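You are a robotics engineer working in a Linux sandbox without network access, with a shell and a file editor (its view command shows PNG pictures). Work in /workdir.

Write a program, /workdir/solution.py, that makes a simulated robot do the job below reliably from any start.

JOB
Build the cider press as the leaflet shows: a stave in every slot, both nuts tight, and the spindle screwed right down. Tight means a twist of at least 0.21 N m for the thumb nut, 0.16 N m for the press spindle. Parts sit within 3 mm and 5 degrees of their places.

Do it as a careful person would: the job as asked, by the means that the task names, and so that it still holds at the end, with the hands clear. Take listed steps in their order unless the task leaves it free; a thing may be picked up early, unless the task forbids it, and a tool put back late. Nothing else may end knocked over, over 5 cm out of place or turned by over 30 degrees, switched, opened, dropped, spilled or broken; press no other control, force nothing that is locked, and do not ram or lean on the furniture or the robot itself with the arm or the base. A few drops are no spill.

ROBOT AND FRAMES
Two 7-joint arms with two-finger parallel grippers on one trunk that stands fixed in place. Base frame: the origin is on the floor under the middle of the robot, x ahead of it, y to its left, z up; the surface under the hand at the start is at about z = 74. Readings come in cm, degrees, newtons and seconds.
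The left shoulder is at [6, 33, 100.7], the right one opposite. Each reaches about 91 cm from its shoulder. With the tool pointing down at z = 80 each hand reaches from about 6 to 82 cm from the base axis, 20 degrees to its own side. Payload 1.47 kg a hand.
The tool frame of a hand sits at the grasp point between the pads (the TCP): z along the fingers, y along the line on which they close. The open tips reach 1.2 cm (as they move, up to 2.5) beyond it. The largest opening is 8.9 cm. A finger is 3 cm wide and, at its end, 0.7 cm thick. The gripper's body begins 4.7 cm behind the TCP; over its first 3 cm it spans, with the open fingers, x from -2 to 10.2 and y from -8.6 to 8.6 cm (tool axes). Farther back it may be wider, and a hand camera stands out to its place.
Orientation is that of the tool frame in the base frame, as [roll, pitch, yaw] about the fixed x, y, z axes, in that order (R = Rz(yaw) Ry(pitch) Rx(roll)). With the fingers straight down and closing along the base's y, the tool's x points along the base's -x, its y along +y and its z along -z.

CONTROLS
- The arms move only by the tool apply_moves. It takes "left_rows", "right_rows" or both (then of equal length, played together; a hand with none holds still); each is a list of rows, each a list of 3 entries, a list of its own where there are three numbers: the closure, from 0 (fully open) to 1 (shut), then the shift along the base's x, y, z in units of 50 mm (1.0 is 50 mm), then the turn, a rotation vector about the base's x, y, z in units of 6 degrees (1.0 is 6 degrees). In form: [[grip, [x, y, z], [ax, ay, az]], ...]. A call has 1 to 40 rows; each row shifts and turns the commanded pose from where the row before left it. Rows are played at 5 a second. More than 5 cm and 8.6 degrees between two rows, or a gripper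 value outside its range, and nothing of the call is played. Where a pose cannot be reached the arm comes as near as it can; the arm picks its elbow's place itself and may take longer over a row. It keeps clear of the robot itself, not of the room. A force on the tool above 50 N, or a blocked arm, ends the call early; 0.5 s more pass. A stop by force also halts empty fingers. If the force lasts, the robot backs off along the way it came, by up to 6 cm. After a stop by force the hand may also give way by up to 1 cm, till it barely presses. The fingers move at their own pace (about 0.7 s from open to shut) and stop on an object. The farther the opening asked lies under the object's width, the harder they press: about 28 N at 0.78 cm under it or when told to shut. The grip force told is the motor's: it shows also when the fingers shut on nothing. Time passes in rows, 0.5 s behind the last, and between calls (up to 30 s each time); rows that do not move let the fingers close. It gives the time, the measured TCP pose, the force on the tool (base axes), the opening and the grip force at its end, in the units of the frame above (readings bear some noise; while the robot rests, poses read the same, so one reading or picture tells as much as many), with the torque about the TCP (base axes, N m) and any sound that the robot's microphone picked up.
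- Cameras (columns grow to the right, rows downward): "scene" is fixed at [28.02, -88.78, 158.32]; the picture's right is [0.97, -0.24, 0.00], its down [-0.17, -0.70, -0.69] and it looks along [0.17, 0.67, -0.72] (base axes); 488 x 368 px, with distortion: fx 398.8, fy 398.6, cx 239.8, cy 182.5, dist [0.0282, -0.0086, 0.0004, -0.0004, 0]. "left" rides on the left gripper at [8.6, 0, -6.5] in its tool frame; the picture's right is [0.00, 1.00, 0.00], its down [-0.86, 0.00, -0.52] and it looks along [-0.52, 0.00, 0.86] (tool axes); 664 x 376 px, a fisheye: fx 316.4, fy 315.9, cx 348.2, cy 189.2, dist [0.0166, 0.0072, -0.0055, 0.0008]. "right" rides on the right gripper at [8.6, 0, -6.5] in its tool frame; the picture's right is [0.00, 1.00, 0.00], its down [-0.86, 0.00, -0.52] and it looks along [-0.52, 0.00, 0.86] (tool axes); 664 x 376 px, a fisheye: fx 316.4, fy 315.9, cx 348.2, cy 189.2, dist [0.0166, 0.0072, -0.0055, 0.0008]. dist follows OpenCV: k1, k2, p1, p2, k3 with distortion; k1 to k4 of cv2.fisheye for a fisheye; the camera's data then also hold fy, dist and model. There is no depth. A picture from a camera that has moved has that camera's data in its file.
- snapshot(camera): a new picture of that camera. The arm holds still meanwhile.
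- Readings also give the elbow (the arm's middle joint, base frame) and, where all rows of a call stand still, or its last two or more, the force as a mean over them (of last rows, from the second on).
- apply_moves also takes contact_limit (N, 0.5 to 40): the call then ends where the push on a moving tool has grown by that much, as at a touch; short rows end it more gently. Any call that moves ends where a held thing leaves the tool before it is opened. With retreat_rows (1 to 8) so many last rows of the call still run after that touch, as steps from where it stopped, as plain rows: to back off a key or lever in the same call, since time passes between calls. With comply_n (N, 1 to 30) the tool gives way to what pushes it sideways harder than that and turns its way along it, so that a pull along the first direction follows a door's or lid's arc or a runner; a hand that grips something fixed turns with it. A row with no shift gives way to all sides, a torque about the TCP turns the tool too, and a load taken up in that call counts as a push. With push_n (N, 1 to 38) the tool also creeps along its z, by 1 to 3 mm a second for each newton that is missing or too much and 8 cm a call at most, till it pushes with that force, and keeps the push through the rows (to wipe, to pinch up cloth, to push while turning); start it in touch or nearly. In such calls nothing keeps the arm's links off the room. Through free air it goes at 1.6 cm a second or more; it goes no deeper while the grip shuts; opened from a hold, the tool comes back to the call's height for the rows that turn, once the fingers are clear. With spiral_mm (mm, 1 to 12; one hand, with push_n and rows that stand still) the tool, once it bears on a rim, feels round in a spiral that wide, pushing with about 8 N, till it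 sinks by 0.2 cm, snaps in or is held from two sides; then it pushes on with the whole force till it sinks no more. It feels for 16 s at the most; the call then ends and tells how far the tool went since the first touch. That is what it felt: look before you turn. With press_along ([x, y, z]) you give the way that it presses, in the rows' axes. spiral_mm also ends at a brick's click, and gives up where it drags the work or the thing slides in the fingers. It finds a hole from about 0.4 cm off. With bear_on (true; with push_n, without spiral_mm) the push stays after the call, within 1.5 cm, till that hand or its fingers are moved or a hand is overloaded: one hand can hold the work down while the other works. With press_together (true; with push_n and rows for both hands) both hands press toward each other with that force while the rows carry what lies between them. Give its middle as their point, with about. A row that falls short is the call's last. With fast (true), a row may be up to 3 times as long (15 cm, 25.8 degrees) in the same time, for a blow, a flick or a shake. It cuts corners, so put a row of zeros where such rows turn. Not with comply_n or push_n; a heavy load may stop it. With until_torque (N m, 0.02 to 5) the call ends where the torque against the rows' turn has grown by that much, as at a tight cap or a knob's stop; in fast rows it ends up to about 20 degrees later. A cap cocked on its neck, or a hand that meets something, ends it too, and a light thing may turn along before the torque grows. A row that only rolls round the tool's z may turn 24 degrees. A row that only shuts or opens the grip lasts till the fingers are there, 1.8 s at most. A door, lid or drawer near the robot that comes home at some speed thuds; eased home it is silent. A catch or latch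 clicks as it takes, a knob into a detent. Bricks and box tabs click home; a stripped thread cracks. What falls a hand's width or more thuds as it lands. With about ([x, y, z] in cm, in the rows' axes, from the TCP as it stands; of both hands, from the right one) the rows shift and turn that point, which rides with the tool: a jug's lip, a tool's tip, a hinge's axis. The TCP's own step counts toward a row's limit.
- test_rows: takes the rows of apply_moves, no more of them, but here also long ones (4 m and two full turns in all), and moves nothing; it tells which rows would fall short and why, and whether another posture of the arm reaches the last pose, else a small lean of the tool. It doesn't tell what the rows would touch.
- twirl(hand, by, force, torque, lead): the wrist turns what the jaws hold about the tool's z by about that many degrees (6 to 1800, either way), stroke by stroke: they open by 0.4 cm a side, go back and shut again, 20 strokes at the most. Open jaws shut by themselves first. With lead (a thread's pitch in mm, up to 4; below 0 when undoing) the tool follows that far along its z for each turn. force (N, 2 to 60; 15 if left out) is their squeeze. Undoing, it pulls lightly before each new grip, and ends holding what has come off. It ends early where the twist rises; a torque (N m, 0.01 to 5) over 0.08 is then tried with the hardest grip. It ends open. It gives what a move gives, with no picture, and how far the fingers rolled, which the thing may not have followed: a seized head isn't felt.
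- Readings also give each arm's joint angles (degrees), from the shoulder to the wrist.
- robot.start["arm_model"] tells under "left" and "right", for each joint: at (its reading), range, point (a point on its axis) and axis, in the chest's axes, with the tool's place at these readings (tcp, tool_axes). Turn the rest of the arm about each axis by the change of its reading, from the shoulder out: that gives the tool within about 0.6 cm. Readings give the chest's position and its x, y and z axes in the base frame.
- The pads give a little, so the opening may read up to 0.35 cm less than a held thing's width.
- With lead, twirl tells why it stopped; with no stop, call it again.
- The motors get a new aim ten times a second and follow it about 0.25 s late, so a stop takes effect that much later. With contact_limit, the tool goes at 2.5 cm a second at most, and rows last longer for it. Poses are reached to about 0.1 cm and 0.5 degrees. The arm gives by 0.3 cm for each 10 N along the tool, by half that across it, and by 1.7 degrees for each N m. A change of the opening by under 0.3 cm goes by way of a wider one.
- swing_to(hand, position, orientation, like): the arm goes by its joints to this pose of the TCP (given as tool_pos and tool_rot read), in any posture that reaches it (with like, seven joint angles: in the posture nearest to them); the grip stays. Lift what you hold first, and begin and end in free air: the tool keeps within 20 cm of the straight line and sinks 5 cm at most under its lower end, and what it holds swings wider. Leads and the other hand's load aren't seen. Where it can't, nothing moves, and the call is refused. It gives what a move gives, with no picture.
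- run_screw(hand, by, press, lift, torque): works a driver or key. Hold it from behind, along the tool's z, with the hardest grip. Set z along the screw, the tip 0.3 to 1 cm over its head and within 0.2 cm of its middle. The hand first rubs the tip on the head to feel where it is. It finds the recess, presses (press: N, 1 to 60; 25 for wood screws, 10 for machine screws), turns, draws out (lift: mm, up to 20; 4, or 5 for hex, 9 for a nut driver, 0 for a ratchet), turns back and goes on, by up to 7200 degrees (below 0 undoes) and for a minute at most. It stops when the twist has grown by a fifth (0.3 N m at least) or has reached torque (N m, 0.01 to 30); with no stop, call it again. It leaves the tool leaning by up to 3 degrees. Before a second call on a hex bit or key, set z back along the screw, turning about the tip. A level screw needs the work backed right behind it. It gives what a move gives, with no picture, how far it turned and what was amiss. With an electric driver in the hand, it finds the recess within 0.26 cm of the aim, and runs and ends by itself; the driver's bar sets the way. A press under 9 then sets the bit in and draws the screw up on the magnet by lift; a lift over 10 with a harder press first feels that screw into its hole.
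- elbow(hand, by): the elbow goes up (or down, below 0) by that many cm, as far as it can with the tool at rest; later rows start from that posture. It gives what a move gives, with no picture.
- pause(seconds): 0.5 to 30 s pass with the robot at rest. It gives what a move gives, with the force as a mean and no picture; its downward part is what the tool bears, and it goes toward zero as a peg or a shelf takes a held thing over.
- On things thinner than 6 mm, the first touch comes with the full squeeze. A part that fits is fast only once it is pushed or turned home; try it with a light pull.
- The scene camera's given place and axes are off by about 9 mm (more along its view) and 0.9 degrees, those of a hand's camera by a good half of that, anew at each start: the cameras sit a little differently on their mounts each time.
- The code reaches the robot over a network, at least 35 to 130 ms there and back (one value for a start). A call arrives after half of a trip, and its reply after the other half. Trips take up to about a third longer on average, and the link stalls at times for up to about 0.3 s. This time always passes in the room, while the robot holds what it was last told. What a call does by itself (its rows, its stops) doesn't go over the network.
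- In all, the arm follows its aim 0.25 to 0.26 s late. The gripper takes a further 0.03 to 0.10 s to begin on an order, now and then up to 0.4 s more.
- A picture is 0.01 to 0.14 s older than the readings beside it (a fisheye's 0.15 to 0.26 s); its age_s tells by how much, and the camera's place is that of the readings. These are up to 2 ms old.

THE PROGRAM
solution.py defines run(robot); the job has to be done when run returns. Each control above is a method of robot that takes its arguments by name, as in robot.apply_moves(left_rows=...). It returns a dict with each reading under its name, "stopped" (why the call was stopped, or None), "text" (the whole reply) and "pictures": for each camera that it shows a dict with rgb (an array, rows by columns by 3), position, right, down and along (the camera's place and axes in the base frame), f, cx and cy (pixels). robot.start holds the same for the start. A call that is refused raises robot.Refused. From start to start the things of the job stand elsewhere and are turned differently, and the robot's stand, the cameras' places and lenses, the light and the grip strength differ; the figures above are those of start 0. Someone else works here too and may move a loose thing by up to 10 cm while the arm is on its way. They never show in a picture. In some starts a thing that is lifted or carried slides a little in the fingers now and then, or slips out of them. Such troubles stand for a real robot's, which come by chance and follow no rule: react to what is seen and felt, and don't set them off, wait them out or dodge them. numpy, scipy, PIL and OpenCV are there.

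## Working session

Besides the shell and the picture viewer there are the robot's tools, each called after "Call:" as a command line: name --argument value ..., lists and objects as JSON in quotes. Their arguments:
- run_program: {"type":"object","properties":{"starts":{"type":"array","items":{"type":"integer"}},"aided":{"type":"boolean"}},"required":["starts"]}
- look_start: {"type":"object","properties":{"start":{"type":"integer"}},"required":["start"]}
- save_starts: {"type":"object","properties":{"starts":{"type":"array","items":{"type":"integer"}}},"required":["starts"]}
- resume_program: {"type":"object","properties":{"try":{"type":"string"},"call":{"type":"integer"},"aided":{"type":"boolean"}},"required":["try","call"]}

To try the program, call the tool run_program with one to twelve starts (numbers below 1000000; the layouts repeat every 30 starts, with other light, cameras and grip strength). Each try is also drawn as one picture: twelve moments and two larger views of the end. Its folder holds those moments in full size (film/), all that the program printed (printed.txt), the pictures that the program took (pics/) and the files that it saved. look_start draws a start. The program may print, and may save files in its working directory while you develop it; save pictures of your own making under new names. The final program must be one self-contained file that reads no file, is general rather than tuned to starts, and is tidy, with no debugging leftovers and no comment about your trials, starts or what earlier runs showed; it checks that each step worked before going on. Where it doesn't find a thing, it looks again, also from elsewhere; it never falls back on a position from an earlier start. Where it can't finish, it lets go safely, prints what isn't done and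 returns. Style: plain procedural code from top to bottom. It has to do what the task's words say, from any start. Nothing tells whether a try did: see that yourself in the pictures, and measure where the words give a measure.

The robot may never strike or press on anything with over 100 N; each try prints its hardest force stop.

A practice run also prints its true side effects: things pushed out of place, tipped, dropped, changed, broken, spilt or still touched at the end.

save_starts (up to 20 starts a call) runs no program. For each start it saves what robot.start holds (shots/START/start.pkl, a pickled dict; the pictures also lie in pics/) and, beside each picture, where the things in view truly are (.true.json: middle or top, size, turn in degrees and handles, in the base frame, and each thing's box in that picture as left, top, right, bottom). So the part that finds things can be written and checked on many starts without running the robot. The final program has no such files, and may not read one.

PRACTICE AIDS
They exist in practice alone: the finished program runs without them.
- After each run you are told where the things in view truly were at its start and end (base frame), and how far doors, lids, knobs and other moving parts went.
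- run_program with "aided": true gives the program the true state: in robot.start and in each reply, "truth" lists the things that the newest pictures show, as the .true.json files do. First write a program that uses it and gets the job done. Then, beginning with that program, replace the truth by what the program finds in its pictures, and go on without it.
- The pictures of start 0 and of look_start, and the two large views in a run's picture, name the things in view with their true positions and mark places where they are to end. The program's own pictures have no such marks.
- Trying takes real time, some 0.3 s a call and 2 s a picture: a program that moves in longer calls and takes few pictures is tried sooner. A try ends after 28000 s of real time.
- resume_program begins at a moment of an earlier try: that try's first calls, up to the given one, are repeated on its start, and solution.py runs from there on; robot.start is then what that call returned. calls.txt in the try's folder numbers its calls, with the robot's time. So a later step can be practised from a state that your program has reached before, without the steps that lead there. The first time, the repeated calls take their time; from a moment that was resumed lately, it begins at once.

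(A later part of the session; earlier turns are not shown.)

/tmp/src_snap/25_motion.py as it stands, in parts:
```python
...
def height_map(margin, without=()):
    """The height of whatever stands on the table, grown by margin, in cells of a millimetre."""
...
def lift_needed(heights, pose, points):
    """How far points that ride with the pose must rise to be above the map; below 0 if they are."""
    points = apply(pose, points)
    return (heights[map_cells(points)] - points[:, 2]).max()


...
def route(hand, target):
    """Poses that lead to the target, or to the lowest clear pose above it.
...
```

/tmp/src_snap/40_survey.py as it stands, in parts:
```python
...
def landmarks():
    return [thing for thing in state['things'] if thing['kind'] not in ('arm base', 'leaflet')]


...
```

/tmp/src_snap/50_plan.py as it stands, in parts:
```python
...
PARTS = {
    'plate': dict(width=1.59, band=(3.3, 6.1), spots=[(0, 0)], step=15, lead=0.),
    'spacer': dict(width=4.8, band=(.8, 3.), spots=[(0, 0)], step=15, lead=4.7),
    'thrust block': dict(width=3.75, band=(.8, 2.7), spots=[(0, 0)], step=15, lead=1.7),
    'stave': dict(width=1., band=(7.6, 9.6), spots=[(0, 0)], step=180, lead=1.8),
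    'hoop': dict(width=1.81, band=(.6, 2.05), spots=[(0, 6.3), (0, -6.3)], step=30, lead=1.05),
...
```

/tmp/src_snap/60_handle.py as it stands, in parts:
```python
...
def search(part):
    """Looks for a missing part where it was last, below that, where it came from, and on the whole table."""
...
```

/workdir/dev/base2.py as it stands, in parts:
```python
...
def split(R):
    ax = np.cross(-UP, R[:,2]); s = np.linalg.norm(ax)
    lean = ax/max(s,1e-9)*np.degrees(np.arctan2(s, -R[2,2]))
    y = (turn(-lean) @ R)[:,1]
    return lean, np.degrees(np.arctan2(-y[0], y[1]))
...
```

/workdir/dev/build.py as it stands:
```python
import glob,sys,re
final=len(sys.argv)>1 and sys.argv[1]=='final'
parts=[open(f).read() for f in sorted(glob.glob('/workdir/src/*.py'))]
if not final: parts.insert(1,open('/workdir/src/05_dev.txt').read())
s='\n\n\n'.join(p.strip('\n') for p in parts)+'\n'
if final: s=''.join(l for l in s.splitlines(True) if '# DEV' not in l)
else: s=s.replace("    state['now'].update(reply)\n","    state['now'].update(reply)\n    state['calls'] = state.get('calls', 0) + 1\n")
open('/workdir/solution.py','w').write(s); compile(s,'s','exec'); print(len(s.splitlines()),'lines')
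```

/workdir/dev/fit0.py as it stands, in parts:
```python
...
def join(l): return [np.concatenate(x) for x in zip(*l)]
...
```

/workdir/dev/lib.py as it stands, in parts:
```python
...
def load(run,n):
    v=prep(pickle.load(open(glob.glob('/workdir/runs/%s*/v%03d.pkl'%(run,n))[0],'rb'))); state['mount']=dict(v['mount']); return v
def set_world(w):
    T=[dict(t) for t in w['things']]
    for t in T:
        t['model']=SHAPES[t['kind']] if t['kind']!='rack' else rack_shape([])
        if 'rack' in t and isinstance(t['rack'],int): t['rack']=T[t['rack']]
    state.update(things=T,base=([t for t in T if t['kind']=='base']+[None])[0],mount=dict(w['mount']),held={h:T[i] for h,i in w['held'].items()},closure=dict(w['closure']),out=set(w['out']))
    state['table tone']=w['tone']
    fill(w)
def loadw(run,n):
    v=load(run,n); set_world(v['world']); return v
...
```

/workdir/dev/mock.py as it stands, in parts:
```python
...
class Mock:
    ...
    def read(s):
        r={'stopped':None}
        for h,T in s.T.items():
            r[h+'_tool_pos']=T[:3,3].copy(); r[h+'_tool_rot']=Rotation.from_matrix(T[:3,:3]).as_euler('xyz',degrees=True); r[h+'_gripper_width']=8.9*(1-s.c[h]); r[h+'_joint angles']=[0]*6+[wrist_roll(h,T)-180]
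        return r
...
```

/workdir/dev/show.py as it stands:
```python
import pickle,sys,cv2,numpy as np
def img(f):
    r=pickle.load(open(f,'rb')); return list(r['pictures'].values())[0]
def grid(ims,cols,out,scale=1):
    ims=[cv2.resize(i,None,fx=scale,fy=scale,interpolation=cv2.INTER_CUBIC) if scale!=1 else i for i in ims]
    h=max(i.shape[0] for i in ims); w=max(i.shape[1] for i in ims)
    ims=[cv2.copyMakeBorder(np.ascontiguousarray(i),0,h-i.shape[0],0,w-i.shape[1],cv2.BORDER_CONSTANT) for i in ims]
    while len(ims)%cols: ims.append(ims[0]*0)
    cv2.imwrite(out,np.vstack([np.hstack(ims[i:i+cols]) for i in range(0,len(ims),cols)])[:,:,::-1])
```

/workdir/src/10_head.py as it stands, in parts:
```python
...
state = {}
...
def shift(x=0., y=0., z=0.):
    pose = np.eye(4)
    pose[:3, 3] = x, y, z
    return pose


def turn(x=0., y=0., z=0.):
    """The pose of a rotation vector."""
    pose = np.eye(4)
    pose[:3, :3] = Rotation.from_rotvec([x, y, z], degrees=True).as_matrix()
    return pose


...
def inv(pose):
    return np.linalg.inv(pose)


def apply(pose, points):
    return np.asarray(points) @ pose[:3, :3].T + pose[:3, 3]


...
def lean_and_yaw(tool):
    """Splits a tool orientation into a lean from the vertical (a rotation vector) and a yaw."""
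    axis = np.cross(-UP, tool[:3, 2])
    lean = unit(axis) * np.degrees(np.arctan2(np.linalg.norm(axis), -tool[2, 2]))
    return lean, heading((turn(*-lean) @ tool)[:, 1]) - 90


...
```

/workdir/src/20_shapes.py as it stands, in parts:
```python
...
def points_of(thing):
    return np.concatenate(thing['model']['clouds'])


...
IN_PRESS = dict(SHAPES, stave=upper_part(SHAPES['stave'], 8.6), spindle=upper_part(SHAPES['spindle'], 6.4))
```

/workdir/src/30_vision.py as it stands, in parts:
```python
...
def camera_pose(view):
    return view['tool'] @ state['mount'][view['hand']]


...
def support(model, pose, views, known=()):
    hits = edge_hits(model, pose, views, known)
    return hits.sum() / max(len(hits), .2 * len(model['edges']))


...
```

View /tmp/a.png

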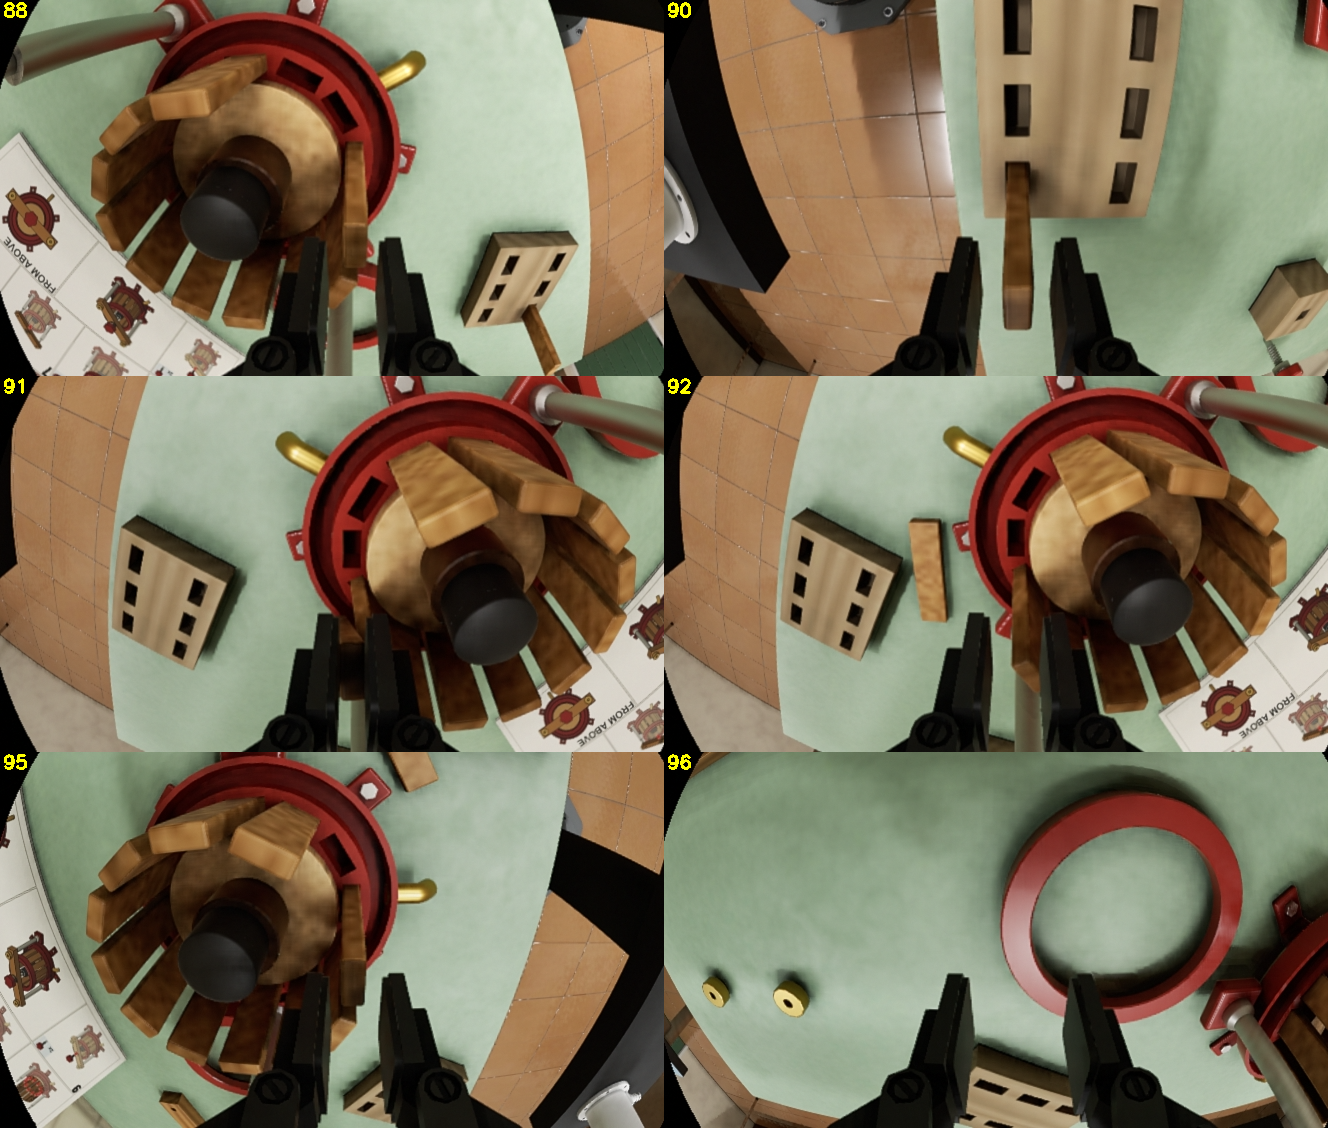

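```bash
cd /workdir; python3 - <<'E'
import glob,re,numpy as np,collections
C=collections.defaultdict(list)
for d in sorted(glob.glob('runs/031_*')+glob.glob('runs/032_*')+glob.glob('runs/028_*')):
    L=open(d+'/log.txt').read().splitlines(); seg=[]; segs=[]
    for l in L:
        if 'PLAN' in l: seg=[]; segs.append(seg)
        seg.append(l)
    for s in segs:
        kind=re.search(r'PLAN (\w+)',s[0]).group(1); lead=float(re.search(r'lead ([\d.]+)',s[0]).group(1))
        ev=[]; odd=False
        for l in s:
            m=re.search(r'ease (\S+) \[([^\]]*)\]',l)
            if m:
                z=float(m.group(2).split()[2]); 
                if z>.3: ev.append('EASE%s:%.1f'%(m.group(1),z)); odd=True
            m=re.search(r'\] slide (\S+)',l)
            if m:
                ev.append('s'+m.group(1)); odd|=float(m.group(1))<-.35
            m=re.search(r'\] slid (\S+) (\S+)',l)
            if m: ev.append('SLID%s/%s'%m.groups()); odd=True
            m=re.search(r'\] check [a-z ]+ (\S+)',l)
            if m:
                ev.append('chk'+m.group(1)); 
                if lead: C[kind].append(float(m.group(1)))
                odd|=float(m.group(1))<.55 and lead>0
            if 'MISHAP' in l: ev.append('MISHAP')
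        if odd: print(d[5:],s[0].split(']')[0],kind,lead,re.search(r'leans \[[^\]]*\]',s[0]).group(0),' '.join(ev))
for k,v in C.items(): print(k,len(v),np.percentile(v,[0,1,5,25,50]).round(2))
E
```

```text
028_start158 [199 420s stave 1.8 leans [0, 0] s0.01 chk0.53
028_start162 [171 342s stave 1.8 leans [0, 0] s0.01 chk0.47
028_start164 [93 198s spacer 4.7 leans [10, 10] s5.0 SLID-0.62/0.48 s4.98 SLID-0.63/0.48 s4.97 SLID-0.86/0.4 s4.95 SLID-0.78/0.37 s0.47 chk0.22
028_start164 [159 359s spacer 4.7 leans [9, 10] s4.49 s0.04 chk0.24
028_start164 [195 442s spacer 4.7 leans [9, 10] s1.61 SLID-1.54/0.72 chk0.29
028_start164 [287 660s stave 1.8 leans [0, 0] s0.01 chk0.53
028_start164 [452 993s stave 1.8 leans [0, 0] EASE0.4:0.6 s3.21 SLID-0.06/0.67 EASE0:0.9 s3.08 SLID0.01/0.55 EASE0.4:0.5 s3.06 SLID0.03/0.5 EASE0:0.8 s3.02 SLID0.04/0.57 EASE0.4:0.5 s3.04 SLID-1.16/0.56 MISHAP s-0.05 chk0.72
028_start164 [511 1087s stave 1.8 leans [0, 0] EASE0.4:0.6 s3.23 SLID-0.16/0.76 EASE0:0.9 s3.09 SLID-1.24/0.43 EASE0.4:0.5 s3.06 SLID-1.26/0.51 EASE0:0.8 s2.99 SLID-0.03/0.56 EASE0.4:0.4 s3.03 SLID-1.53/0.63 MISHAP s-0.07 chk0.47
028_start164 [587 1202s stave 1.8 leans [10, 10] s1.51 SLID-1.35/0.42 s1.64 SLID-1.34/0.46 s1.46 SLID-0.8/0.35 s1.6 SLID-0.18/0.5 s1.39 s-0.16 chk0.66
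028_start164 [640 1297s stave 1.8 leans [0, 0] s3.45 SLID-0.12/0.84 EASE0.4:0.9 s3.45 SLID-0.3/0.96 EASE0.4:0.8 s3.43 SLID-0.27/0.91 EASE0.4:0.8 s3.39 SLID-0.19/0.88 EASE0.4:0.7 s3.31 SLID-0.15/0.78 MISHAP s0.07 chk0.81
028_start164 [702 1396s stave 1.8 leans [0, 0] EASE0.4:0.6 s3.22 SLID-0.07/0.79 EASE0.4:0.6 s3.22 SLID-0.07/0.76 EASE0.4:0.6 s3.2 SLID-0.06/0.79 EASE0.4:0.6 s3.19 SLID-0.04/0.93 EASE0.4:0.6 s3.17 SLID-0.04/0.95 MISHAP s-0.03 chk1.0
028_start164 [761 1487s stave 1.8 leans [0, 0] s3.19 SLID0.07/0.86 EASE0.4:0.6 s3.16 SLID-0.09/0.74 EASE0.4:0.6 s3.16 SLID-0.07/0.79 EASE0.4:0.5 s3.14 SLID-0.04/0.9 EASE0.4:0.6 s3.15 SLID-0.05/0.83 MISHAP s-0.06 chk0.84
028_start164 [816 1574s stave 1.8 leans [0, 0] EASE0.4:0.6 s3.21 SLID-0.14/0.95 EASE0.4:0.6 s3.2 SLID-0.15/0.86 EASE0.4:0.6 s3.18 SLID-0.13/0.85 EASE0.4:0.6 s3.18 SLID-0.11/0.88 EASE0.4:0.6 s3.19 SLID-0.11/0.83 MISHAP s-0.04 chk0.84
028_start164 [873 1665s stave 1.8 leans [10, 10] s3.22 SLID-0.11/0.86 EASE0.4:0.6 s3.23 SLID-0.1/0.84 EASE0.4:0.6 s3.22 SLID-0.1/0.84 EASE0.4:0.6 s3.22 SLID-0.08/0.76 EASE0.4:0.6 s3.17 SLID-0.07/0.91 MISHAP s-0.03 chk0.81
028_start164 [932 1756s stave 1.8 leans [10, 10] EASE0.4:0.7 s3.32 SLID-0.3/0.57 EASE0.4:0.7 s3.3 SLID-0.27/0.61 EASE0.4:0.7 s3.28 SLID-0.13/0.43 EASE0.4:0.7 s3.28 SLID-0.24/0.66 EASE0.4:0.7 s3.27 SLID-0.19/0.52 MISHAP s0.06 chk0.97
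028_start164 [994 1847s stave 1.8 leans [20, 20] EASE0.4:0.6 s3.19 SLID-0.02/0.63 EASE0:1.0 s3.17 SLID-0.02/0.67 EASE0:1.0 s3.15 SLID0.02/0.48 EASE0.4:0.5 s3.13 SLID0.06/0.57 EASE0.4:0.5 s3.12 SLID0.08/0.52 MISHAP s-0.08 chk0.94
028_start164 [1052 1938s stave 1.8 leans [0, 0] s3.2 SLID-0.08/0.79 EASE0.4:0.6 s3.16 SLID-0.08/0.88 EASE0.4:0.6 s3.2 SLID-0.08/0.84 EASE0.4:0.6 s3.19 SLID-0.08/0.93 EASE0.4:0.6 s3.16 SLID-0.07/0.93 MISHAP s-0.06 chk0.84
028_start164 [1109 2021s stave 1.8 leans [10, 10] s3.44 SLID-0.35/0.8 EASE0.4:0.8 s3.41 SLID-0.32/0.74 EASE0.4:0.8 s3.43 SLID-0.3/0.89 EASE0.4:0.8 s3.38 SLID-0.25/0.66 EASE0.4:0.7 s3.3 SLID-0.19/0.82 MISHAP s0.08 chk0.78
028_start164 [1169 2109s stave 1.8 leans [10, 10] EASE0.4:0.6 s3.21 SLID-0.02/0.57 EASE0.4:0.6 s3.2 SLID-0.0/0.49 EASE0.4:0.6 s3.22 SLID0.0/0.55 EASE0.4:0.6 s3.18 SLID0.01/0.58 EASE0.4:0.6 s3.16 SLID0.01/0.49 MISHAP s-0.02 chk0.94
028_start164 [1225 2190s stave 1.8 leans [20, 20] s3.22 SLID-0.26/0.67 EASE0.4:0.6 s3.21 SLID-0.24/0.73 EASE0.4:0.6 s3.2 SLID-0.23/0.56 EASE0:1.0 s3.18 SLID-0.22/0.69 EASE0.4:0.6 s3.17 SLID-0.13/0.44 MISHAP s-0.05 chk1.0
028_start164 [1282 2273s stave 1.8 leans [20, 20] EASE0.4:0.6 s3.19 SLID-0.04/0.62 EASE0.4:0.6 s3.18 SLID-0.03/0.67 EASE0.4:0.6 s3.18 SLID-0.02/0.73 EASE0.4:0.6 s3.16 SLID-0.02/0.69 EASE0.4:0.6 s3.16 SLID0.0/0.6 MISHAP s-0.05 chk0.84
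028_start165 [844 1755s nut 0.6 leans [25, 57] s0.64 s-0.52 chk0.55 MISHAP
028_start166 [468 972s stave 1.8 leans [0, 0] s0.13 chk0.53
028_start166 [491 1023s stave 1.8 leans [10, 10] s-0.0 chk0.53
028_start172 [346 726s stave 1.8 leans [36, 36] s1.57 SLID-0.15/0.28 s0.06 chk0.86
031_start240 [283 573s stave 1.8 leans [0, 0] s0.14 chk0.44
031_start258 [98 201s plate 0.0 leans [3, 0] EASE0.4:0.4 s1.5 chk0.1
031_start259 [160 328s stave 1.8 leans [10, 10] s0.03 chk0.53
031_start259 [271 554s stave 1.8 leans [36, 36] s1.52 SLID-0.12/0.21 s1.45 s-0.01 chk0.79
031_start265 [68 141s plate 0.0 leans [10, 10] EASE0.4:0.4 s1.45 chk0.04
031_start267 [137 277s spacer 4.7 leans [9, 0] s4.59 SLID-0.21/0.7 s0.04 chk0.65
032_start303 [231 494s stave 1.8 leans [36, 36] s1.63 SLID-0.45/0.77 s1.81 SLID-0.14/0.88 s-0.02 chk0.97
032_start303 [644 1541s spindle 3.4 leans [17, 54] s0.02 chk0.33
032_start304 [150 326s stave 1.8 leans [0, 0] s1.61 SLID-0.1/0.31 s-0.0 chk0.75
032_start307 [631 1582s spindle 3.4 leans [33, 33] s0.0 chk0.46
032_start308 [495 1071s stave 1.8 leans [0, 0] EASE1.0:7.0 s1.72 SLID-0.52/0.49 s-0.5 chk0.47
032_start322 [263 542s stave 1.8 leans [36, 36] s1.56 SLID-0.14/0.1 s0.01 chk0.64
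032_start326 [71 147s plate 0.0 leans [20, 20] EASE0.4:0.3 s1.33 chk0.0
spacer 38 [0.22 0.23 0.28 0.66 0.74]
thrust 34 [0.69 0.69 0.73 0.8  0.84]
stave 418 [0.44 0.53 0.62 0.75 0.81]
hoop 34 [0.7  0.7  0.7  0.74 0.78]
beam 33 [0.83 0.83 0.84 0.87 0.89]
nut 65 [0.55 0.58 0.65 0.75 0.8 ]
spindle 32 [0.33 0.37 0.54 0.66 0.75]
```

```bash
cd /workdir; cat > dev/slots.py <<'E'
exec(open('/workdir/dev/lib.py').read())
import re
pos=[];neg=[]
for d in sorted(glob.glob('/workdir/runs/03[12]_*')+glob.glob('/workdir/runs/02[89]_*')):
    L=open(d+'/log.txt').read().splitlines(); pics=[]
    for l in L:
        m=re.search(r'picture (\d+)',l)
        if m: pics.append(int(m.group(1)))
        elif '] locate' in l:
            if 3<=len(pics)<=5:
                r=d.split('/')[-1]; V=[load(r,n) for n in pics[:-1]]+[loadw(r,pics[-1])]
                b=state['base']['pose']; T=state['things']
                st=[t for t in T if t['kind']=='stave' and t['status']=='installed']
                c=np.mean([apply(camera_pose(v),[0,-4,27]) for v in V],0)
                if st and np.hypot(*(c-b[:3,3])[:2])<9 and not any(t['kind']=='hoop' and t['status']=='installed' for t in T):
                    out=[]
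                    for k in range(12):
                        g=b@turn(z=30*k)@shift(6,0,3)@turn(z=90); own=[t for t in st if np.linalg.norm((t['pose']-g)[:3,3])<.5]
                        known=[t for t in landmarks() if t['status']!='missing' and not any(t is o for o in own)]
                        s=support(IN_PRESS['stave'],own[0]['pose'] if own else g,V,known); (pos if own else neg).append(s); out.append(('%.2f' if own else '(%.2f)')%s)
                    print(r,pics,(c-b[:3,3]).round(),' '.join(out),flush=True)
            pics=[]
        elif 'check' in l or 'sight' in l or 'slid' in l or 'screw' in l or 'things' in l: pics=[]
print(np.percentile(pos,[0,1,5,50]),np.percentile(neg,[50,95,100]))
E
timeout 550 python3 dev/slots.py; cat dev/with.py dev/drop3.py
```

```text
028_start158 [62, 63, 64, 65, 66] [-6.  6.  6.] 0.63 0.81 0.69 0.65 0.73 (0.14) (0.16) (0.28) 0.56 0.83 0.60 0.41
028_start162 [37, 38, 39, 40, 41] [5. 3. 7.] 0.47 (0.80) (0.16) (0.05) (0.04) (0.04) (0.07) (0.11) (0.09) (0.09) (0.12) 0.61
028_start172 [42, 43, 44, 45, 46] [3. 5. 6.] 0.73 0.73 (0.17) (0.11) (0.25) (0.22) (0.08) (0.05) (0.05) (0.19) 0.49 0.62
028_start172 [86, 87, 88, 89, 90] [ 0. -0.  6.] 0.34 0.22 0.31 0.15 0.08 0.14 0.11 0.31 0.24 0.29 0.31 0.25
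[0.08 0.08 0.12 0.47] [0.11 0.28 0.8 ]
import sys,subprocess
subprocess.run(['python3','/workdir/dev/build.py'])
s=open('/workdir/solution.py').read()+'\n\n'+open('/workdir/dev/harness.py').read()+'\n\n'+open(sys.argv[1]).read()
for a in sys.argv[2:]: s+='\n'+a+'\n'
open('/workdir/solution.py','w').write(s); compile(s,'s','exec')
_travel, _install, _locate = travel, install, locate
_log = []
def travel(hand, target):
    part = state['held'].get(hand)
    if part and not part.get('dropped'):
        part['dropped'] = True
        if _rng.random() < CHANCE.get(part['kind'], CHANCE['*']):
            dev_drop(hand, route(hand, target), _rng.uniform(*SPAN), 2.7)
            set_fingers(hand, 0)
    _travel(hand, target)
def install(kind, goal, thread=None):
    if kind in SKIP: return dict(pose=goal)
    try:
        return _install(kind, goal, thread if SCREW else None)
    except Trouble as e:
        dev_note('GAVE UP', e); print('GAVE UP', e)
        for t in state['things']:
            if t['status'] in ('missing', 'astray'): t['status'] = 'installed'
        return dict(pose=goal)
_run = run
def run(robot):
    global _rng
    _rng = np.random.default_rng(int(abs(sum(robot.start['left_joint angles']) * 10 + sum(robot.start['right_force']) * 1000)))
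    _run(robot)
def dev_side_view(): pass
SKIP = (); SCREW = True; SPAN = (.05, .9)
```

```bash
cd /workdir; for r in 031_start258 031_start265 032_start326; do echo == $r; awk '/PLAN plate/{p=1} /PLAN spacer/{p=0} p' runs/$r/log.txt | grep -E "PLAN|ease|slide|check|locate|MISHAP|grip" | cut -c1-170; done; grep -n -B1 "check plate 0.[01]" runs/03[12]*/log.txt | grep picture
```

```text
== 031_start258
[71 148s] PLAN plate left 0.8 1.59 1.6 lead 0.0 leans [0, 0] [ 43.5   -5.01  78.8    0.     0.   135.04]
[78 172s] grip error [-0.04 -0.02  0.03  0.   -0.1  -0.1 ]
[79 174s] gripped 1.58 23.5 [2.6, 0.0, -1.0]
[80 177s] MISHAP the plate has slipped out of the fingers
[98 201s] locate plate 0.94 [27.17 -4.72 74.98] tilt 3.0
[98 201s] PLAN plate left 0.9 1.59 1.6 lead 0.0 leans [3, 0] [ 43.5   -5.01  78.8    0.     0.   135.04]
[103 228s] grip error [ 0.03  0.02 -0.01  0.14  0.03 -0.07]
[104 229s] gripped 1.6 24.4 [-0.6, 0.4, -0.1]
[108 237s]    ease 0.4 [ 0.23 -0.01  0.41] [-0.09 -0.23  0.17]
[109 238s] slide 1.5 [0.1, 1.0, 1.1] [-0.01, 0.0, 0.04]
[112 242s] check plate 0.1 [-0.03  0.01  0.    0.    0.    0.  ]
[129 266s] locate plate 0.76 [41.15 -3.24 84.01] tilt 93.6
[129 266s] PLAN plate right 9.3 1.59 1.6 lead 0.0 leans [37, 57] [ 43.5   -5.01  78.8    0.     0.   -29.96]
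[138 301s] grip error [ 0.04  0.05 -0.   -0.04 -0.25 -0.09]
[139 302s] gripped 1.6 23.9 [-0.2, 0.1, -1.1]
[146 316s]    ease 0 [-0.06  0.04 -0.01] [0.21 0.05 0.01]
[147 318s] slide -0.02 [-0.1, 1.0, 0.5] [0.02, 0.05, -0.01]
[150 322s] check plate 0.86 [-0.15  0.06  0.    0.    0.   -0.  ]
== 031_start265
[68 141s] PLAN plate right 2.6 1.59 1.6 lead 0.0 leans [10, 10] [  53.5    -5.     78.8    -0.     -0.   -149.93]
[79 175s] grip error [ 0.06 -0.07  0.05 -0.02 -0.2  -0.1 ]
[80 177s] gripped 1.61 21.8 [0.2, -0.7, 0.9]
[84 185s]    ease 0.4 [-0.19 -0.01  0.37] [-0.19  0.12  0.15]
[85 186s] slide 1.45 [0.3, -0.7, 0.6] [-0.02, -0.01, -0.05]
[88 189s] check plate 0.04 [-0.02  0.04  0.    0.    0.   -0.  ]
[105 214s] locate plate 0.67 [55.52 -3.77 83.96] tilt 93.6
[125 259s] locate plate 0.69 [55.53 -3.77 83.93] tilt 93.6
[125 259s] PLAN plate right 6.5 1.59 1.6 lead 0.0 leans [58, 36] [53.5  -5.   78.8   0.    0.    0.07]
[130 286s] grip error [-0.04 -0.02  0.01  0.03  0.11 -0.17]
[131 287s] gripped 1.6 22.0 [-0.4, -0.1, 0.6]
[137 303s]    ease 0 [-0.01 -0.05  0.09] [ 0.08 -0.19  0.19]
[138 305s] slide 0.0 [-0.3, -0.5, 0.3] [0.0, -0.03, 0.02]
[141 309s] check plate 0.86 [-0.17 -0.02  0.    0.    0.   -0.  ]
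== 032_start326
[71 147s] PLAN plate left 2.8 1.59 1.6 lead 0.0 leans [20, 20] [ 53.5   -0.01  78.8    0.     0.   150.01]
[79 180s] grip error [ 0.07  0.06 -0.02  0.   -0.2   0.  ]
[80 182s] gripped 1.61 24.4 [0.4, 0.0, 1.1]
[84 191s]    ease 0.4 [0.05 0.03 0.32] [-0.05 -0.09 -0.11]
[85 192s] slide 1.33 [-0.2, 0.4, 0.6] [0.05, 0.01, 0.01]
[88 196s] check plate 0.0 [-0.18 -0.02  0.    0.    0.    0.  ]
[105 220s] locate plate 0.64 [57.64 -1.58 83.91] tilt 93.7
[122 254s] locate plate 0.65 [57.62 -1.6  83.91] tilt 93.7
[122 254s] PLAN plate left 5.9 1.59 1.6 lead 0.0 leans [58, 36] [53.5  -0.01 78.8   0.    0.   15.01]
[127 282s] grip error [-0.08  0.02 -0.04 -0.18 -0.04 -0.03]
[128 283s] gripped 1.58 25.3 [-0.4, -0.6, 0.2]
[133 298s]    ease 0 [-0.04 -0.02  0.03] [-0.07 -0.06  0.13]
[134 300s] slide 0.01 [-0.4, 0.2, 0.4] [-0.05, -0.04, 0.0]
[137 304s] check plate 0.85 [-0.19 -0.04  0.    0.    0.   -0.  ]
[155 327s] locate plate 0.71 [53.45 -0.09 79.6 ] tilt 0.3
runs/031_start258/log.txt-137-[112 242s] picture 26
runs/031_start265/log.txt-119-[88 189s] picture 21
runs/032_start326/log.txt-135-[88 196s] picture 21
```

```bash
cd /workdir; python3 - <<'E'
exec(open('/workdir/dev/lib.py').read())
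ims=[]
for r,ns in (('031_start258',(26,28)),('031_start265',(21,23)),('032_start326',(21,23))):
  for n in ns:
    v=load(r,n); im=v['rgb'].copy(); cv2.putText(im,r+' '+str(n),(3,16),0,.6,(255,255,0),2); ims.append(im)
grid(ims,2,'/tmp/a.png')
E
awk '/PLAN plate/{p=1} /check plate/{p=0} p' runs/032_start326/log.txt | cut -c1-200 | head -40
```

```text
[71 147s] PLAN plate left 2.8 1.59 1.6 lead 0.0 leans [20, 20] [ 53.5   -0.01  78.8    0.     0.   150.01]
[75 174s] joints left [19.1, 49.8, 4.4, 60.6, 17.3, 73.7, 76.2]
[76 174s] picture 19
[76 174s]   candidate 0.77 [64.81  0.62 74.    0.    0.   -0.5 ]
[76 174s]   candidate 0.77 [64.81  0.62 74.    0.    0.   -0.5 ]
[76 174s] sight plate 0.03 [64.81  0.62 74.    0.    0.   -0.5 ]
[79 180s] picture 20
[79 180s]   candidate 0.82 [64.81  0.66 74.    0.    0.   -0.5 ]
[79 180s]   candidate 0.82 [64.81  0.66 74.    0.    0.   -0.5 ]
[79 180s] sight plate 0.04 [64.81  0.66 74.    0.    0.   -0.5 ]
[79 180s] grip error [ 0.07  0.06 -0.02  0.   -0.2   0.  ]
[80 182s] gripped 1.61 24.4 [0.4, 0.0, 1.1]
[83 190s] joints left [26.1, 47.5, 13.7, 63.7, -7.6, 89.5, 8.4]
[84 191s] stopped 
[84 191s]    ease 0.4 [0.05 0.03 0.32] [-0.05 -0.09 -0.11]
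[85 192s] stopped 
[85 192s] slide 1.33 [-0.2, 0.4, 0.6] [0.05, 0.01, 0.01]
[88 196s] picture 21
[122 254s] PLAN plate left 5.9 1.59 1.6 lead 0.0 leans [58, 36] [53.5  -0.01 78.8   0.    0.   15.01]
[125 277s] joints left [47.6, 7.5, -13.2, 127.3, -137.5, 15.4, 141.2]
[127 282s] grip error [-0.08  0.02 -0.04 -0.18 -0.04 -0.03]
[128 283s] gripped 1.58 25.3 [-0.4, -0.6, 0.2]
[131 295s] joints left [55.9, 18.2, -13.5, 119.2, -51.5, 34.1, -79.6]
[133 298s]    ease 0 [-0.04 -0.02  0.03] [-0.07 -0.06  0.13]
[134 300s] stopped 
[134 300s] slide 0.01 [-0.4, 0.2, 0.4] [-0.05, -0.04, 0.0]
[137 304s] picture 32
```

View /tmp/a.png

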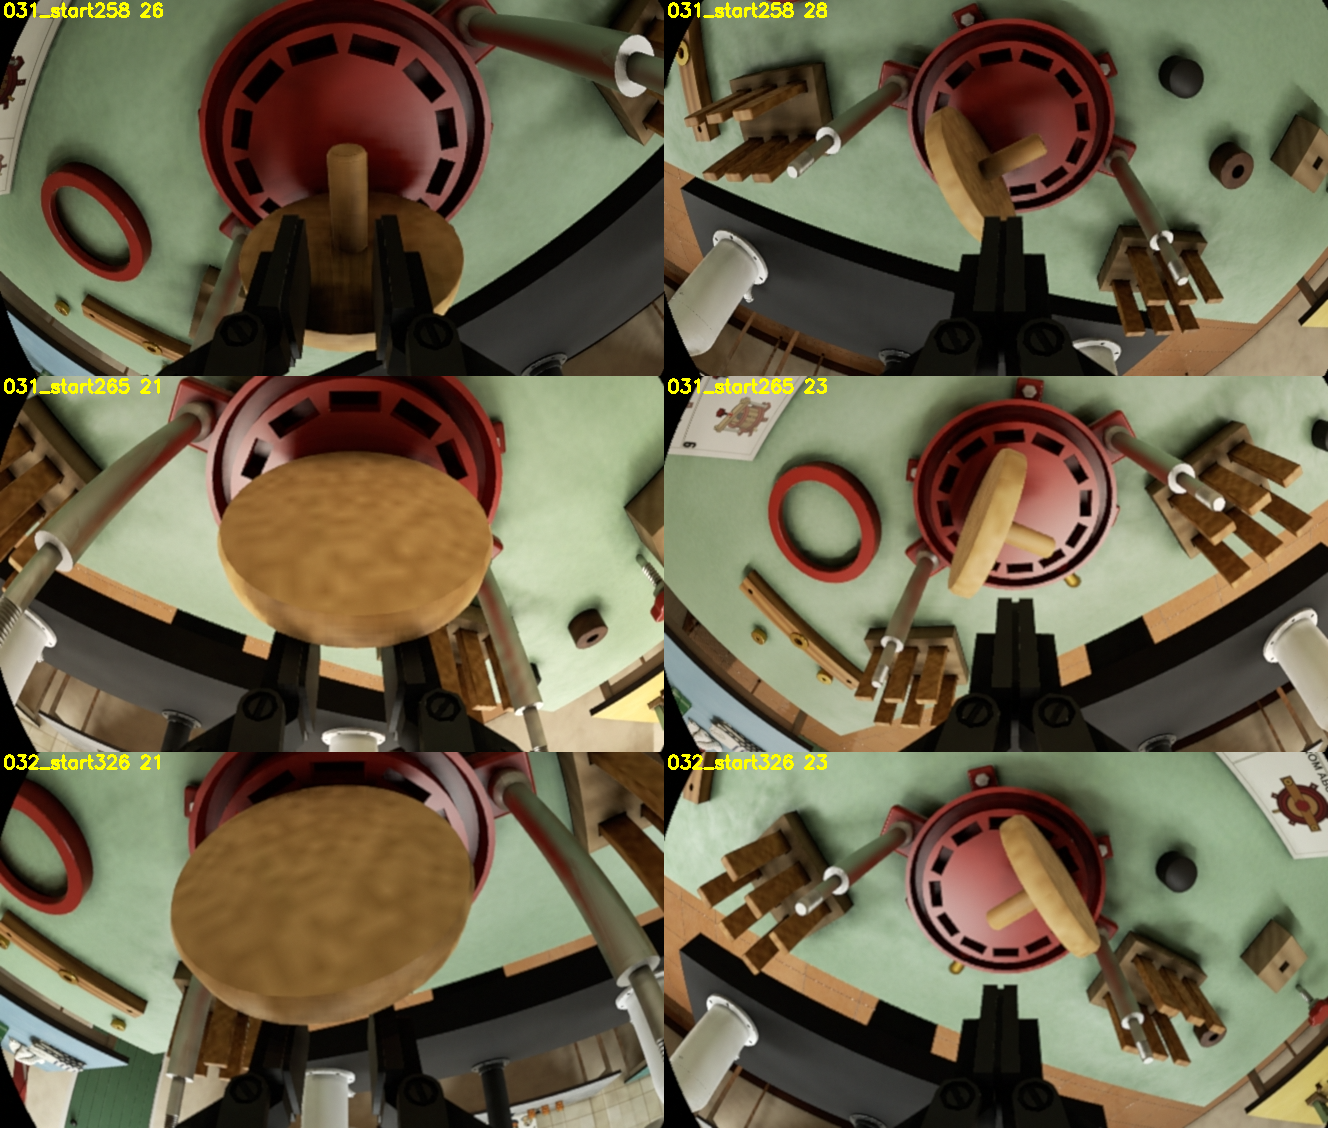

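```bash
cd /workdir; python3 - <<'E'
exec(open('/workdir/dev/lib.py').read())
# overlap of standing parts with the height map at the start
for d in sorted(glob.glob('runs/03[12]_*')+glob.glob('runs/028_*')):
    try: set_world(pickle.load(open(d+'/world.pkl','rb')))
    except OSError: continue
    out=[]
    for t in state['things']:
        if t['kind'] in PARTS and t['kind']!='stave':
            for m in (0,.5):
                l=lift_needed(height_map(m,[t]),t['pose'],points_of(t))
                if l>m+.3: out.append((t['kind'],m,round(float(l),1),(t['pose']-state['base']['pose'])[:2,3].round(1))); break
    if out: print(d,out)
v=loadw('032_start308',90); part=[t for t in state['things'] if t['status']=='missing'][0]
T=v['tool']; part['grip']=inv(T)@part['pose']; part.pop('rack',None); state['held']={'right':part}
state['now']={'right_tool_pos':T[:3,3],'right_tool_rot':Rotation.from_matrix(T[:3,:3]).as_euler('xyz',degrees=True),'right_gripper_width':1.,'right_joint angles':[0]*6+[-82.3]}
goal=shift(58.3,-13,77)@turn(z=-60.03)
P=route('right',shift(z=3.3)@goal@inv(part['grip'])); H=height_map(0,[part])
for p in P: print((p@part['grip'])[:3,3],round(lean_and_yaw(p)[1]),round(lift_needed(H,p@part['grip'],points_of(part)),1))
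E
```

```text
runs/028_start164 [('spindle', 0.5, 4.9, array([ 17. , -30.7]))]
runs/028_start172 [('thrust block', 0.5, 3.0, array([  2. , -14.2]))]
runs/031_start258 [('plate', 0, 3.5, array([-16.2,   0.3]))]
runs/031_start261 [('plate', 0, 3.5, array([-14.9,  -3.5]))]
runs/031_start265 [('plate', 0, 4.8, array([12.7, -0.4]))]
runs/032_start310 [('plate', 0, 3.5, array([15.7,  4.5]))]
runs/032_start311 [('plate', 0, 3.5, array([-14.4,  -4.9]))]
runs/032_start322 [('thrust block', 0.5, 3.0, array([  2.1, -14.3]))]
runs/032_start326 [('plate', 0, 4.8, array([11.3,  0.6]))]
runs/032_start328 [('plate', 0, 4.8, array([13.2,  2.9]))]
[ 44.55 -31.32  77.72] -91 -1.3
[ 44.84 -30.52  77.72] -99 -1.3
[ 45.13 -29.72  77.72] -107 -1.3
[ 45.42 -28.92  77.72] -114 -1.3
[ 45.71 -28.12  77.72] -122 -1.3
[ 46.   -27.31  77.72] -130 -1.3
[ 46.29 -26.51  77.72] -138 -1.3
[ 46.59 -25.7   77.72] -145 -1.3
[ 46.88 -24.89  77.72] -153 -1.3
[ 47.17 -24.08  77.72] -161 -1.3
[ 47.47 -23.26  77.72] -168 -1.3
[ 47.76 -22.45  77.72] -176 -1.3
[ 48.25 -21.75  77.72] -176 -1.3
[ 48.94 -21.15  77.72] -168 -1.3
[ 49.63 -20.56  77.72] -160 -1.3
[ 50.33 -19.97  77.72] -152 -3.7
[ 51.02 -19.37  77.72] -144 -3.7
[ 51.71 -18.77  77.72] -136 -3.7
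[ 52.41 -18.17  77.72] -128 -3.7
[ 53.1  -17.57  77.72] -120 -3.7
[ 53.8  -16.97  80.05] -112 -6.1
[ 54.49 -16.36  80.05] -104 -4.6
[ 55.19 -15.75  80.05] -96 -4.6
[ 55.88 -15.14  80.35] -88 -1.6
[ 56.57 -14.53  87.9 ] -80 -9.2
[ 57.26 -13.92  87.9 ] -72 -9.2
[ 57.96 -13.31  87.9 ] -64 -9.2
[ 58.3 -13.   87.9] -60 -9.2
[ 58.3 -13.   87.9] -60 -9.2
```

```bash
cd /workdir; python3 - <<'E'
exec(open('/workdir/dev/lib.py').read())
ims=[]
for r,ns in (('032_start326',(19,20,11,16)),('031_start265',(19,20))):
  for n in ns:
    v=load(r,n); im=v['rgb'].copy(); cv2.putText(im,r+' '+str(n),(3,16),0,.6,(255,255,0),2); ims.append(im)
grid(ims,2,'/tmp/a.png')
E
```

```text
(no output)
```

View /tmp/a.png

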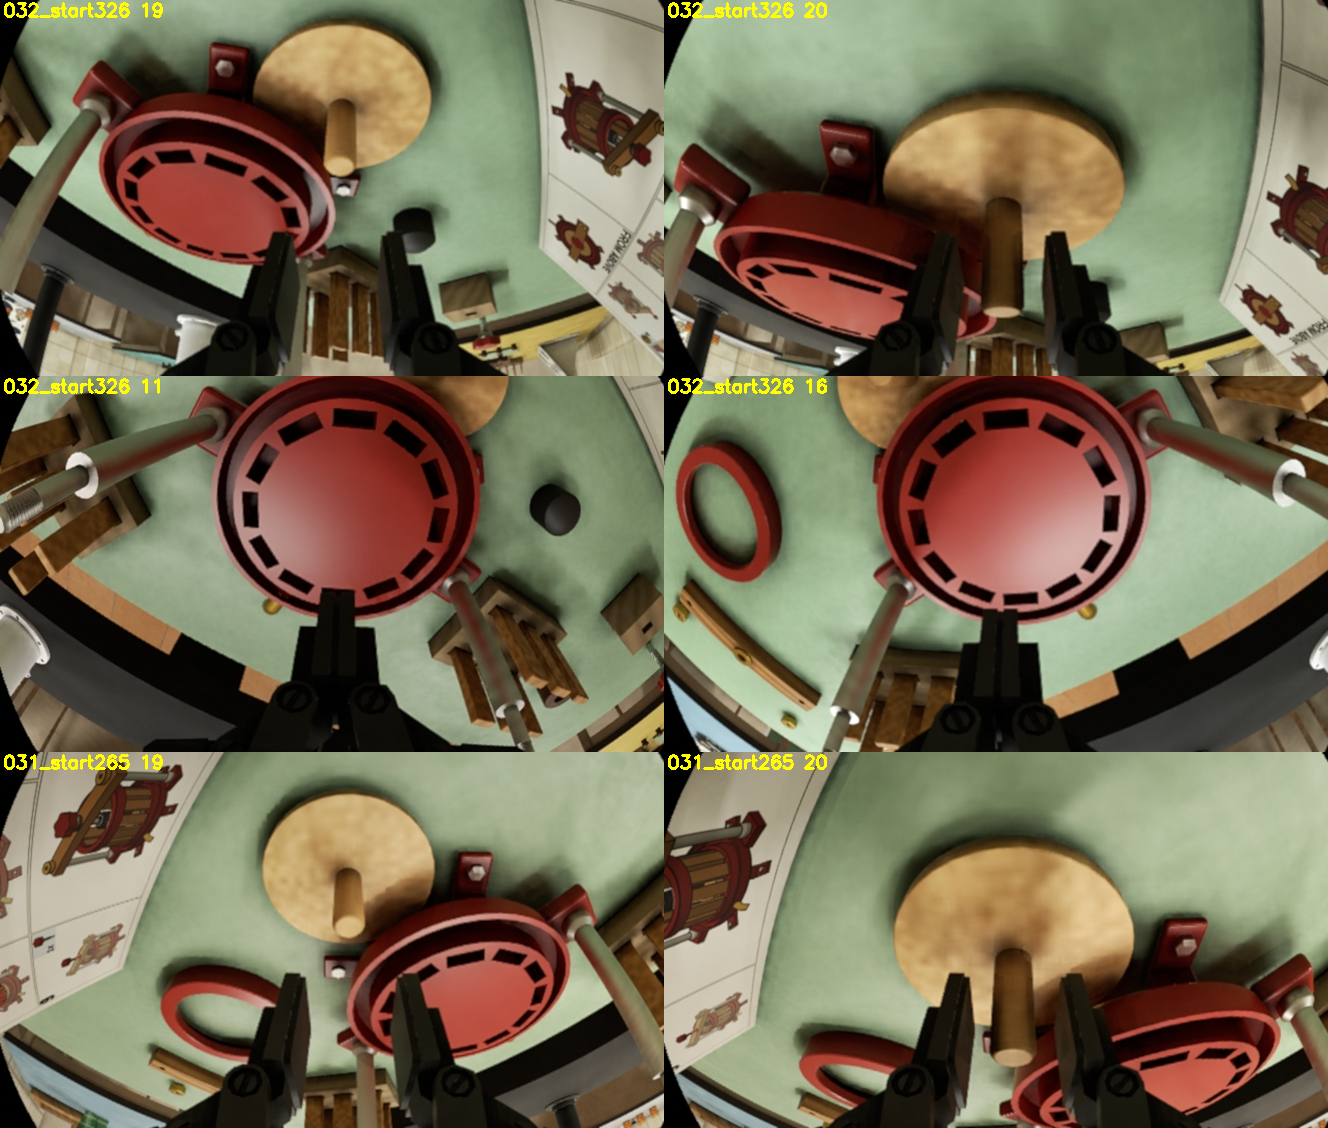

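```bash
cd /workdir; awk '/PLAN thrust/{p=1} /PLAN stave/{p=0} p' runs/032_start308/log.txt | grep -E "PLAN|ease|slide|check|locate|MISHAP|grip|picture" | awk '!/picture/{print prev; prev=""; print} /picture/{prev=prev" "$4}' | grep -v '^$' | cut -c1-170; sed -n '196,203p;221,228p' runs/032_start308/calls.txt | tr '\n' ';'; echo; grep -h -A1 -B4 "slipped" runs/032_start307/log.txt | cut -c1-150
```

```text
[112 251s] PLAN thrust block right 1.0 3.75 1.6 lead 1.7 leans [0, 0] [  63.5    -9.98   83.25   -0.     -0.   -165.03]
 25 26
[120 267s] grip error [ 0.04 -0.06  0.08 -0.2   0.1   0.1 ]
[121 269s] gripped 3.77 23.9 [-0.6, 0.6, 0.0]
[123 276s] MISHAP the thrust block has slipped out of the fingers
 27 28 29 30 31
[141 301s] locate thrust block 0.88 [ 63.98 -26.71  76.11] tilt 139.8
 32 33 34 35 36
[157 331s] locate thrust block 0.88 [ 63.97 -26.73  76.12] tilt 141.4
[157 331s] PLAN thrust block right 4.5 3.75 1.6 lead 0.0 leans [3, 54] [  49.     35.16   75.86 -104.09  -37.89 -104.09]
[162 370s] grip error [ 0.    0.02 -0.1  -0.09 -0.03 -0.08]
[163 371s] gripped 3.53 24.3 [0.5, 0.3, 0.1]
[169 388s]    ease 0 [ 0.03 -0.01 -0.  ] [ 0.   -0.09 -0.08]
[170 390s] slide 0.33 [0.5, -0.5, -0.2] [0.01, 0.0, 0.02]
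 37
[173 394s] check thrust block 0.37 [ 0.03  0.   -0.    0.    0.   -0.  ]
 38 39 40 41 42
[194 431s] locate thrust block 0.86 [49.95 35.96 75.83] tilt 84.9
[194 431s] PLAN thrust block left 6.5 3.75 1.6 lead 1.7 leans [28, 57] [ 63.5   -9.98  83.25   0.     0.   164.97]
[199 456s] grip error [-0.06 -0.07 -0.   -0.31 -0.25  0.14]
[200 457s] gripped 3.76 23.6 [-0.3, 0.5, -0.6]
[201 460s] MISHAP the thrust block has slipped out of the fingers
 43 44 45 46 47
[219 483s] locate thrust block 0.86 [50.12 35.78 75.84] tilt 86.8
[219 483s] PLAN thrust block left 9.6 3.75 1.6 lead 1.7 leans [30, 57] [ 63.5   -9.98  83.25   0.     0.   164.97]
[224 510s] grip error [ 0.1   0.07  0.03  0.03  0.   -0.02]
[225 512s] gripped 3.75 23.4 [1.1, 1.0, 0.4]
[227 516s] MISHAP the thrust block has slipped out of the fingers
 48 49 50 51 52
[245 540s] locate thrust block 0.82 [56.12 37.65 75.89] tilt 90.3
 53 54 55 56 57
[261 572s] locate thrust block 0.84 [56.08 37.63 75.88] tilt 90.1
[261 572s] PLAN thrust block left 5.9 3.75 1.6 lead 1.7 leans [54, 36] [63.5  -9.98 83.25  0.    0.   -0.03]
[266 598s] grip error [-0.05  0.01 -0.04 -0.12  0.09 -0.06]
[267 599s] gripped 3.76 23.5 [0.1, 0.1, 1.0]
[272 613s]    ease 0 [ 0.02 -0.    0.03] [-0.16  0.19  0.11]
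[273 618s] slide -0.03 [0.7, -0.8, 0.6] [0.07, -0.02, 0.0]
 58
[276 621s] check thrust block 0.84 [-0.06 -0.09  0.    0.    0.    0.  ]
196 449.4 s apply_moves;197 450.7 s apply_moves;198 453.7 s apply_moves;199 455.7 s apply_moves;200 457.1 s apply_moves;201 459.5 s apply_moves;202 460.6 s apply_moves;203 461.7 s apply_moves;221 503.5 s apply_moves;222 504.9 s apply_moves;223 508.1 s apply_moves;224 510.0 s apply_moves;225 511.6 s apply_moves;226 513.9 s apply_moves;227 516.0 s apply_moves;228 517.8 s apply_moves;
[79 188s]   candidate 0.93 [ 51.07 -47.35  74.     0.     0.    -0.5 ]
[79 188s] sight plate 0.01 [ 51.07 -47.35  74.     0.     0.    -0.5 ]
[79 188s] grip error [ 0.    0.01  0.05 -0.1   0.2   0.1 ]
[80 189s] gripped 1.58 28.2 [0.3, 1.2, -0.1]
[82 195s] MISHAP the plate has slipped out of the fingers
[87 204s] joints right [-4.3, -7.2, 4.3, 122.0, 0.7, 65.1, -128.7]
--
[452 959s] grip error [ 0.05  0.01  0.11 -0.3   0.2  -0.1 ]
[453 960s] gripped 1.84 27.9 [-0.1, -0.3, -0.3]
[454 960s] picture 74
[454 960s] swung [-0.08  0.09 -0.03]
[456 965s] MISHAP the hoop has slipped out of the fingers
[461 974s] joints left [11.8, 12.4, 2.8, 97.7, -0.7, 69.8, 129.2]
```

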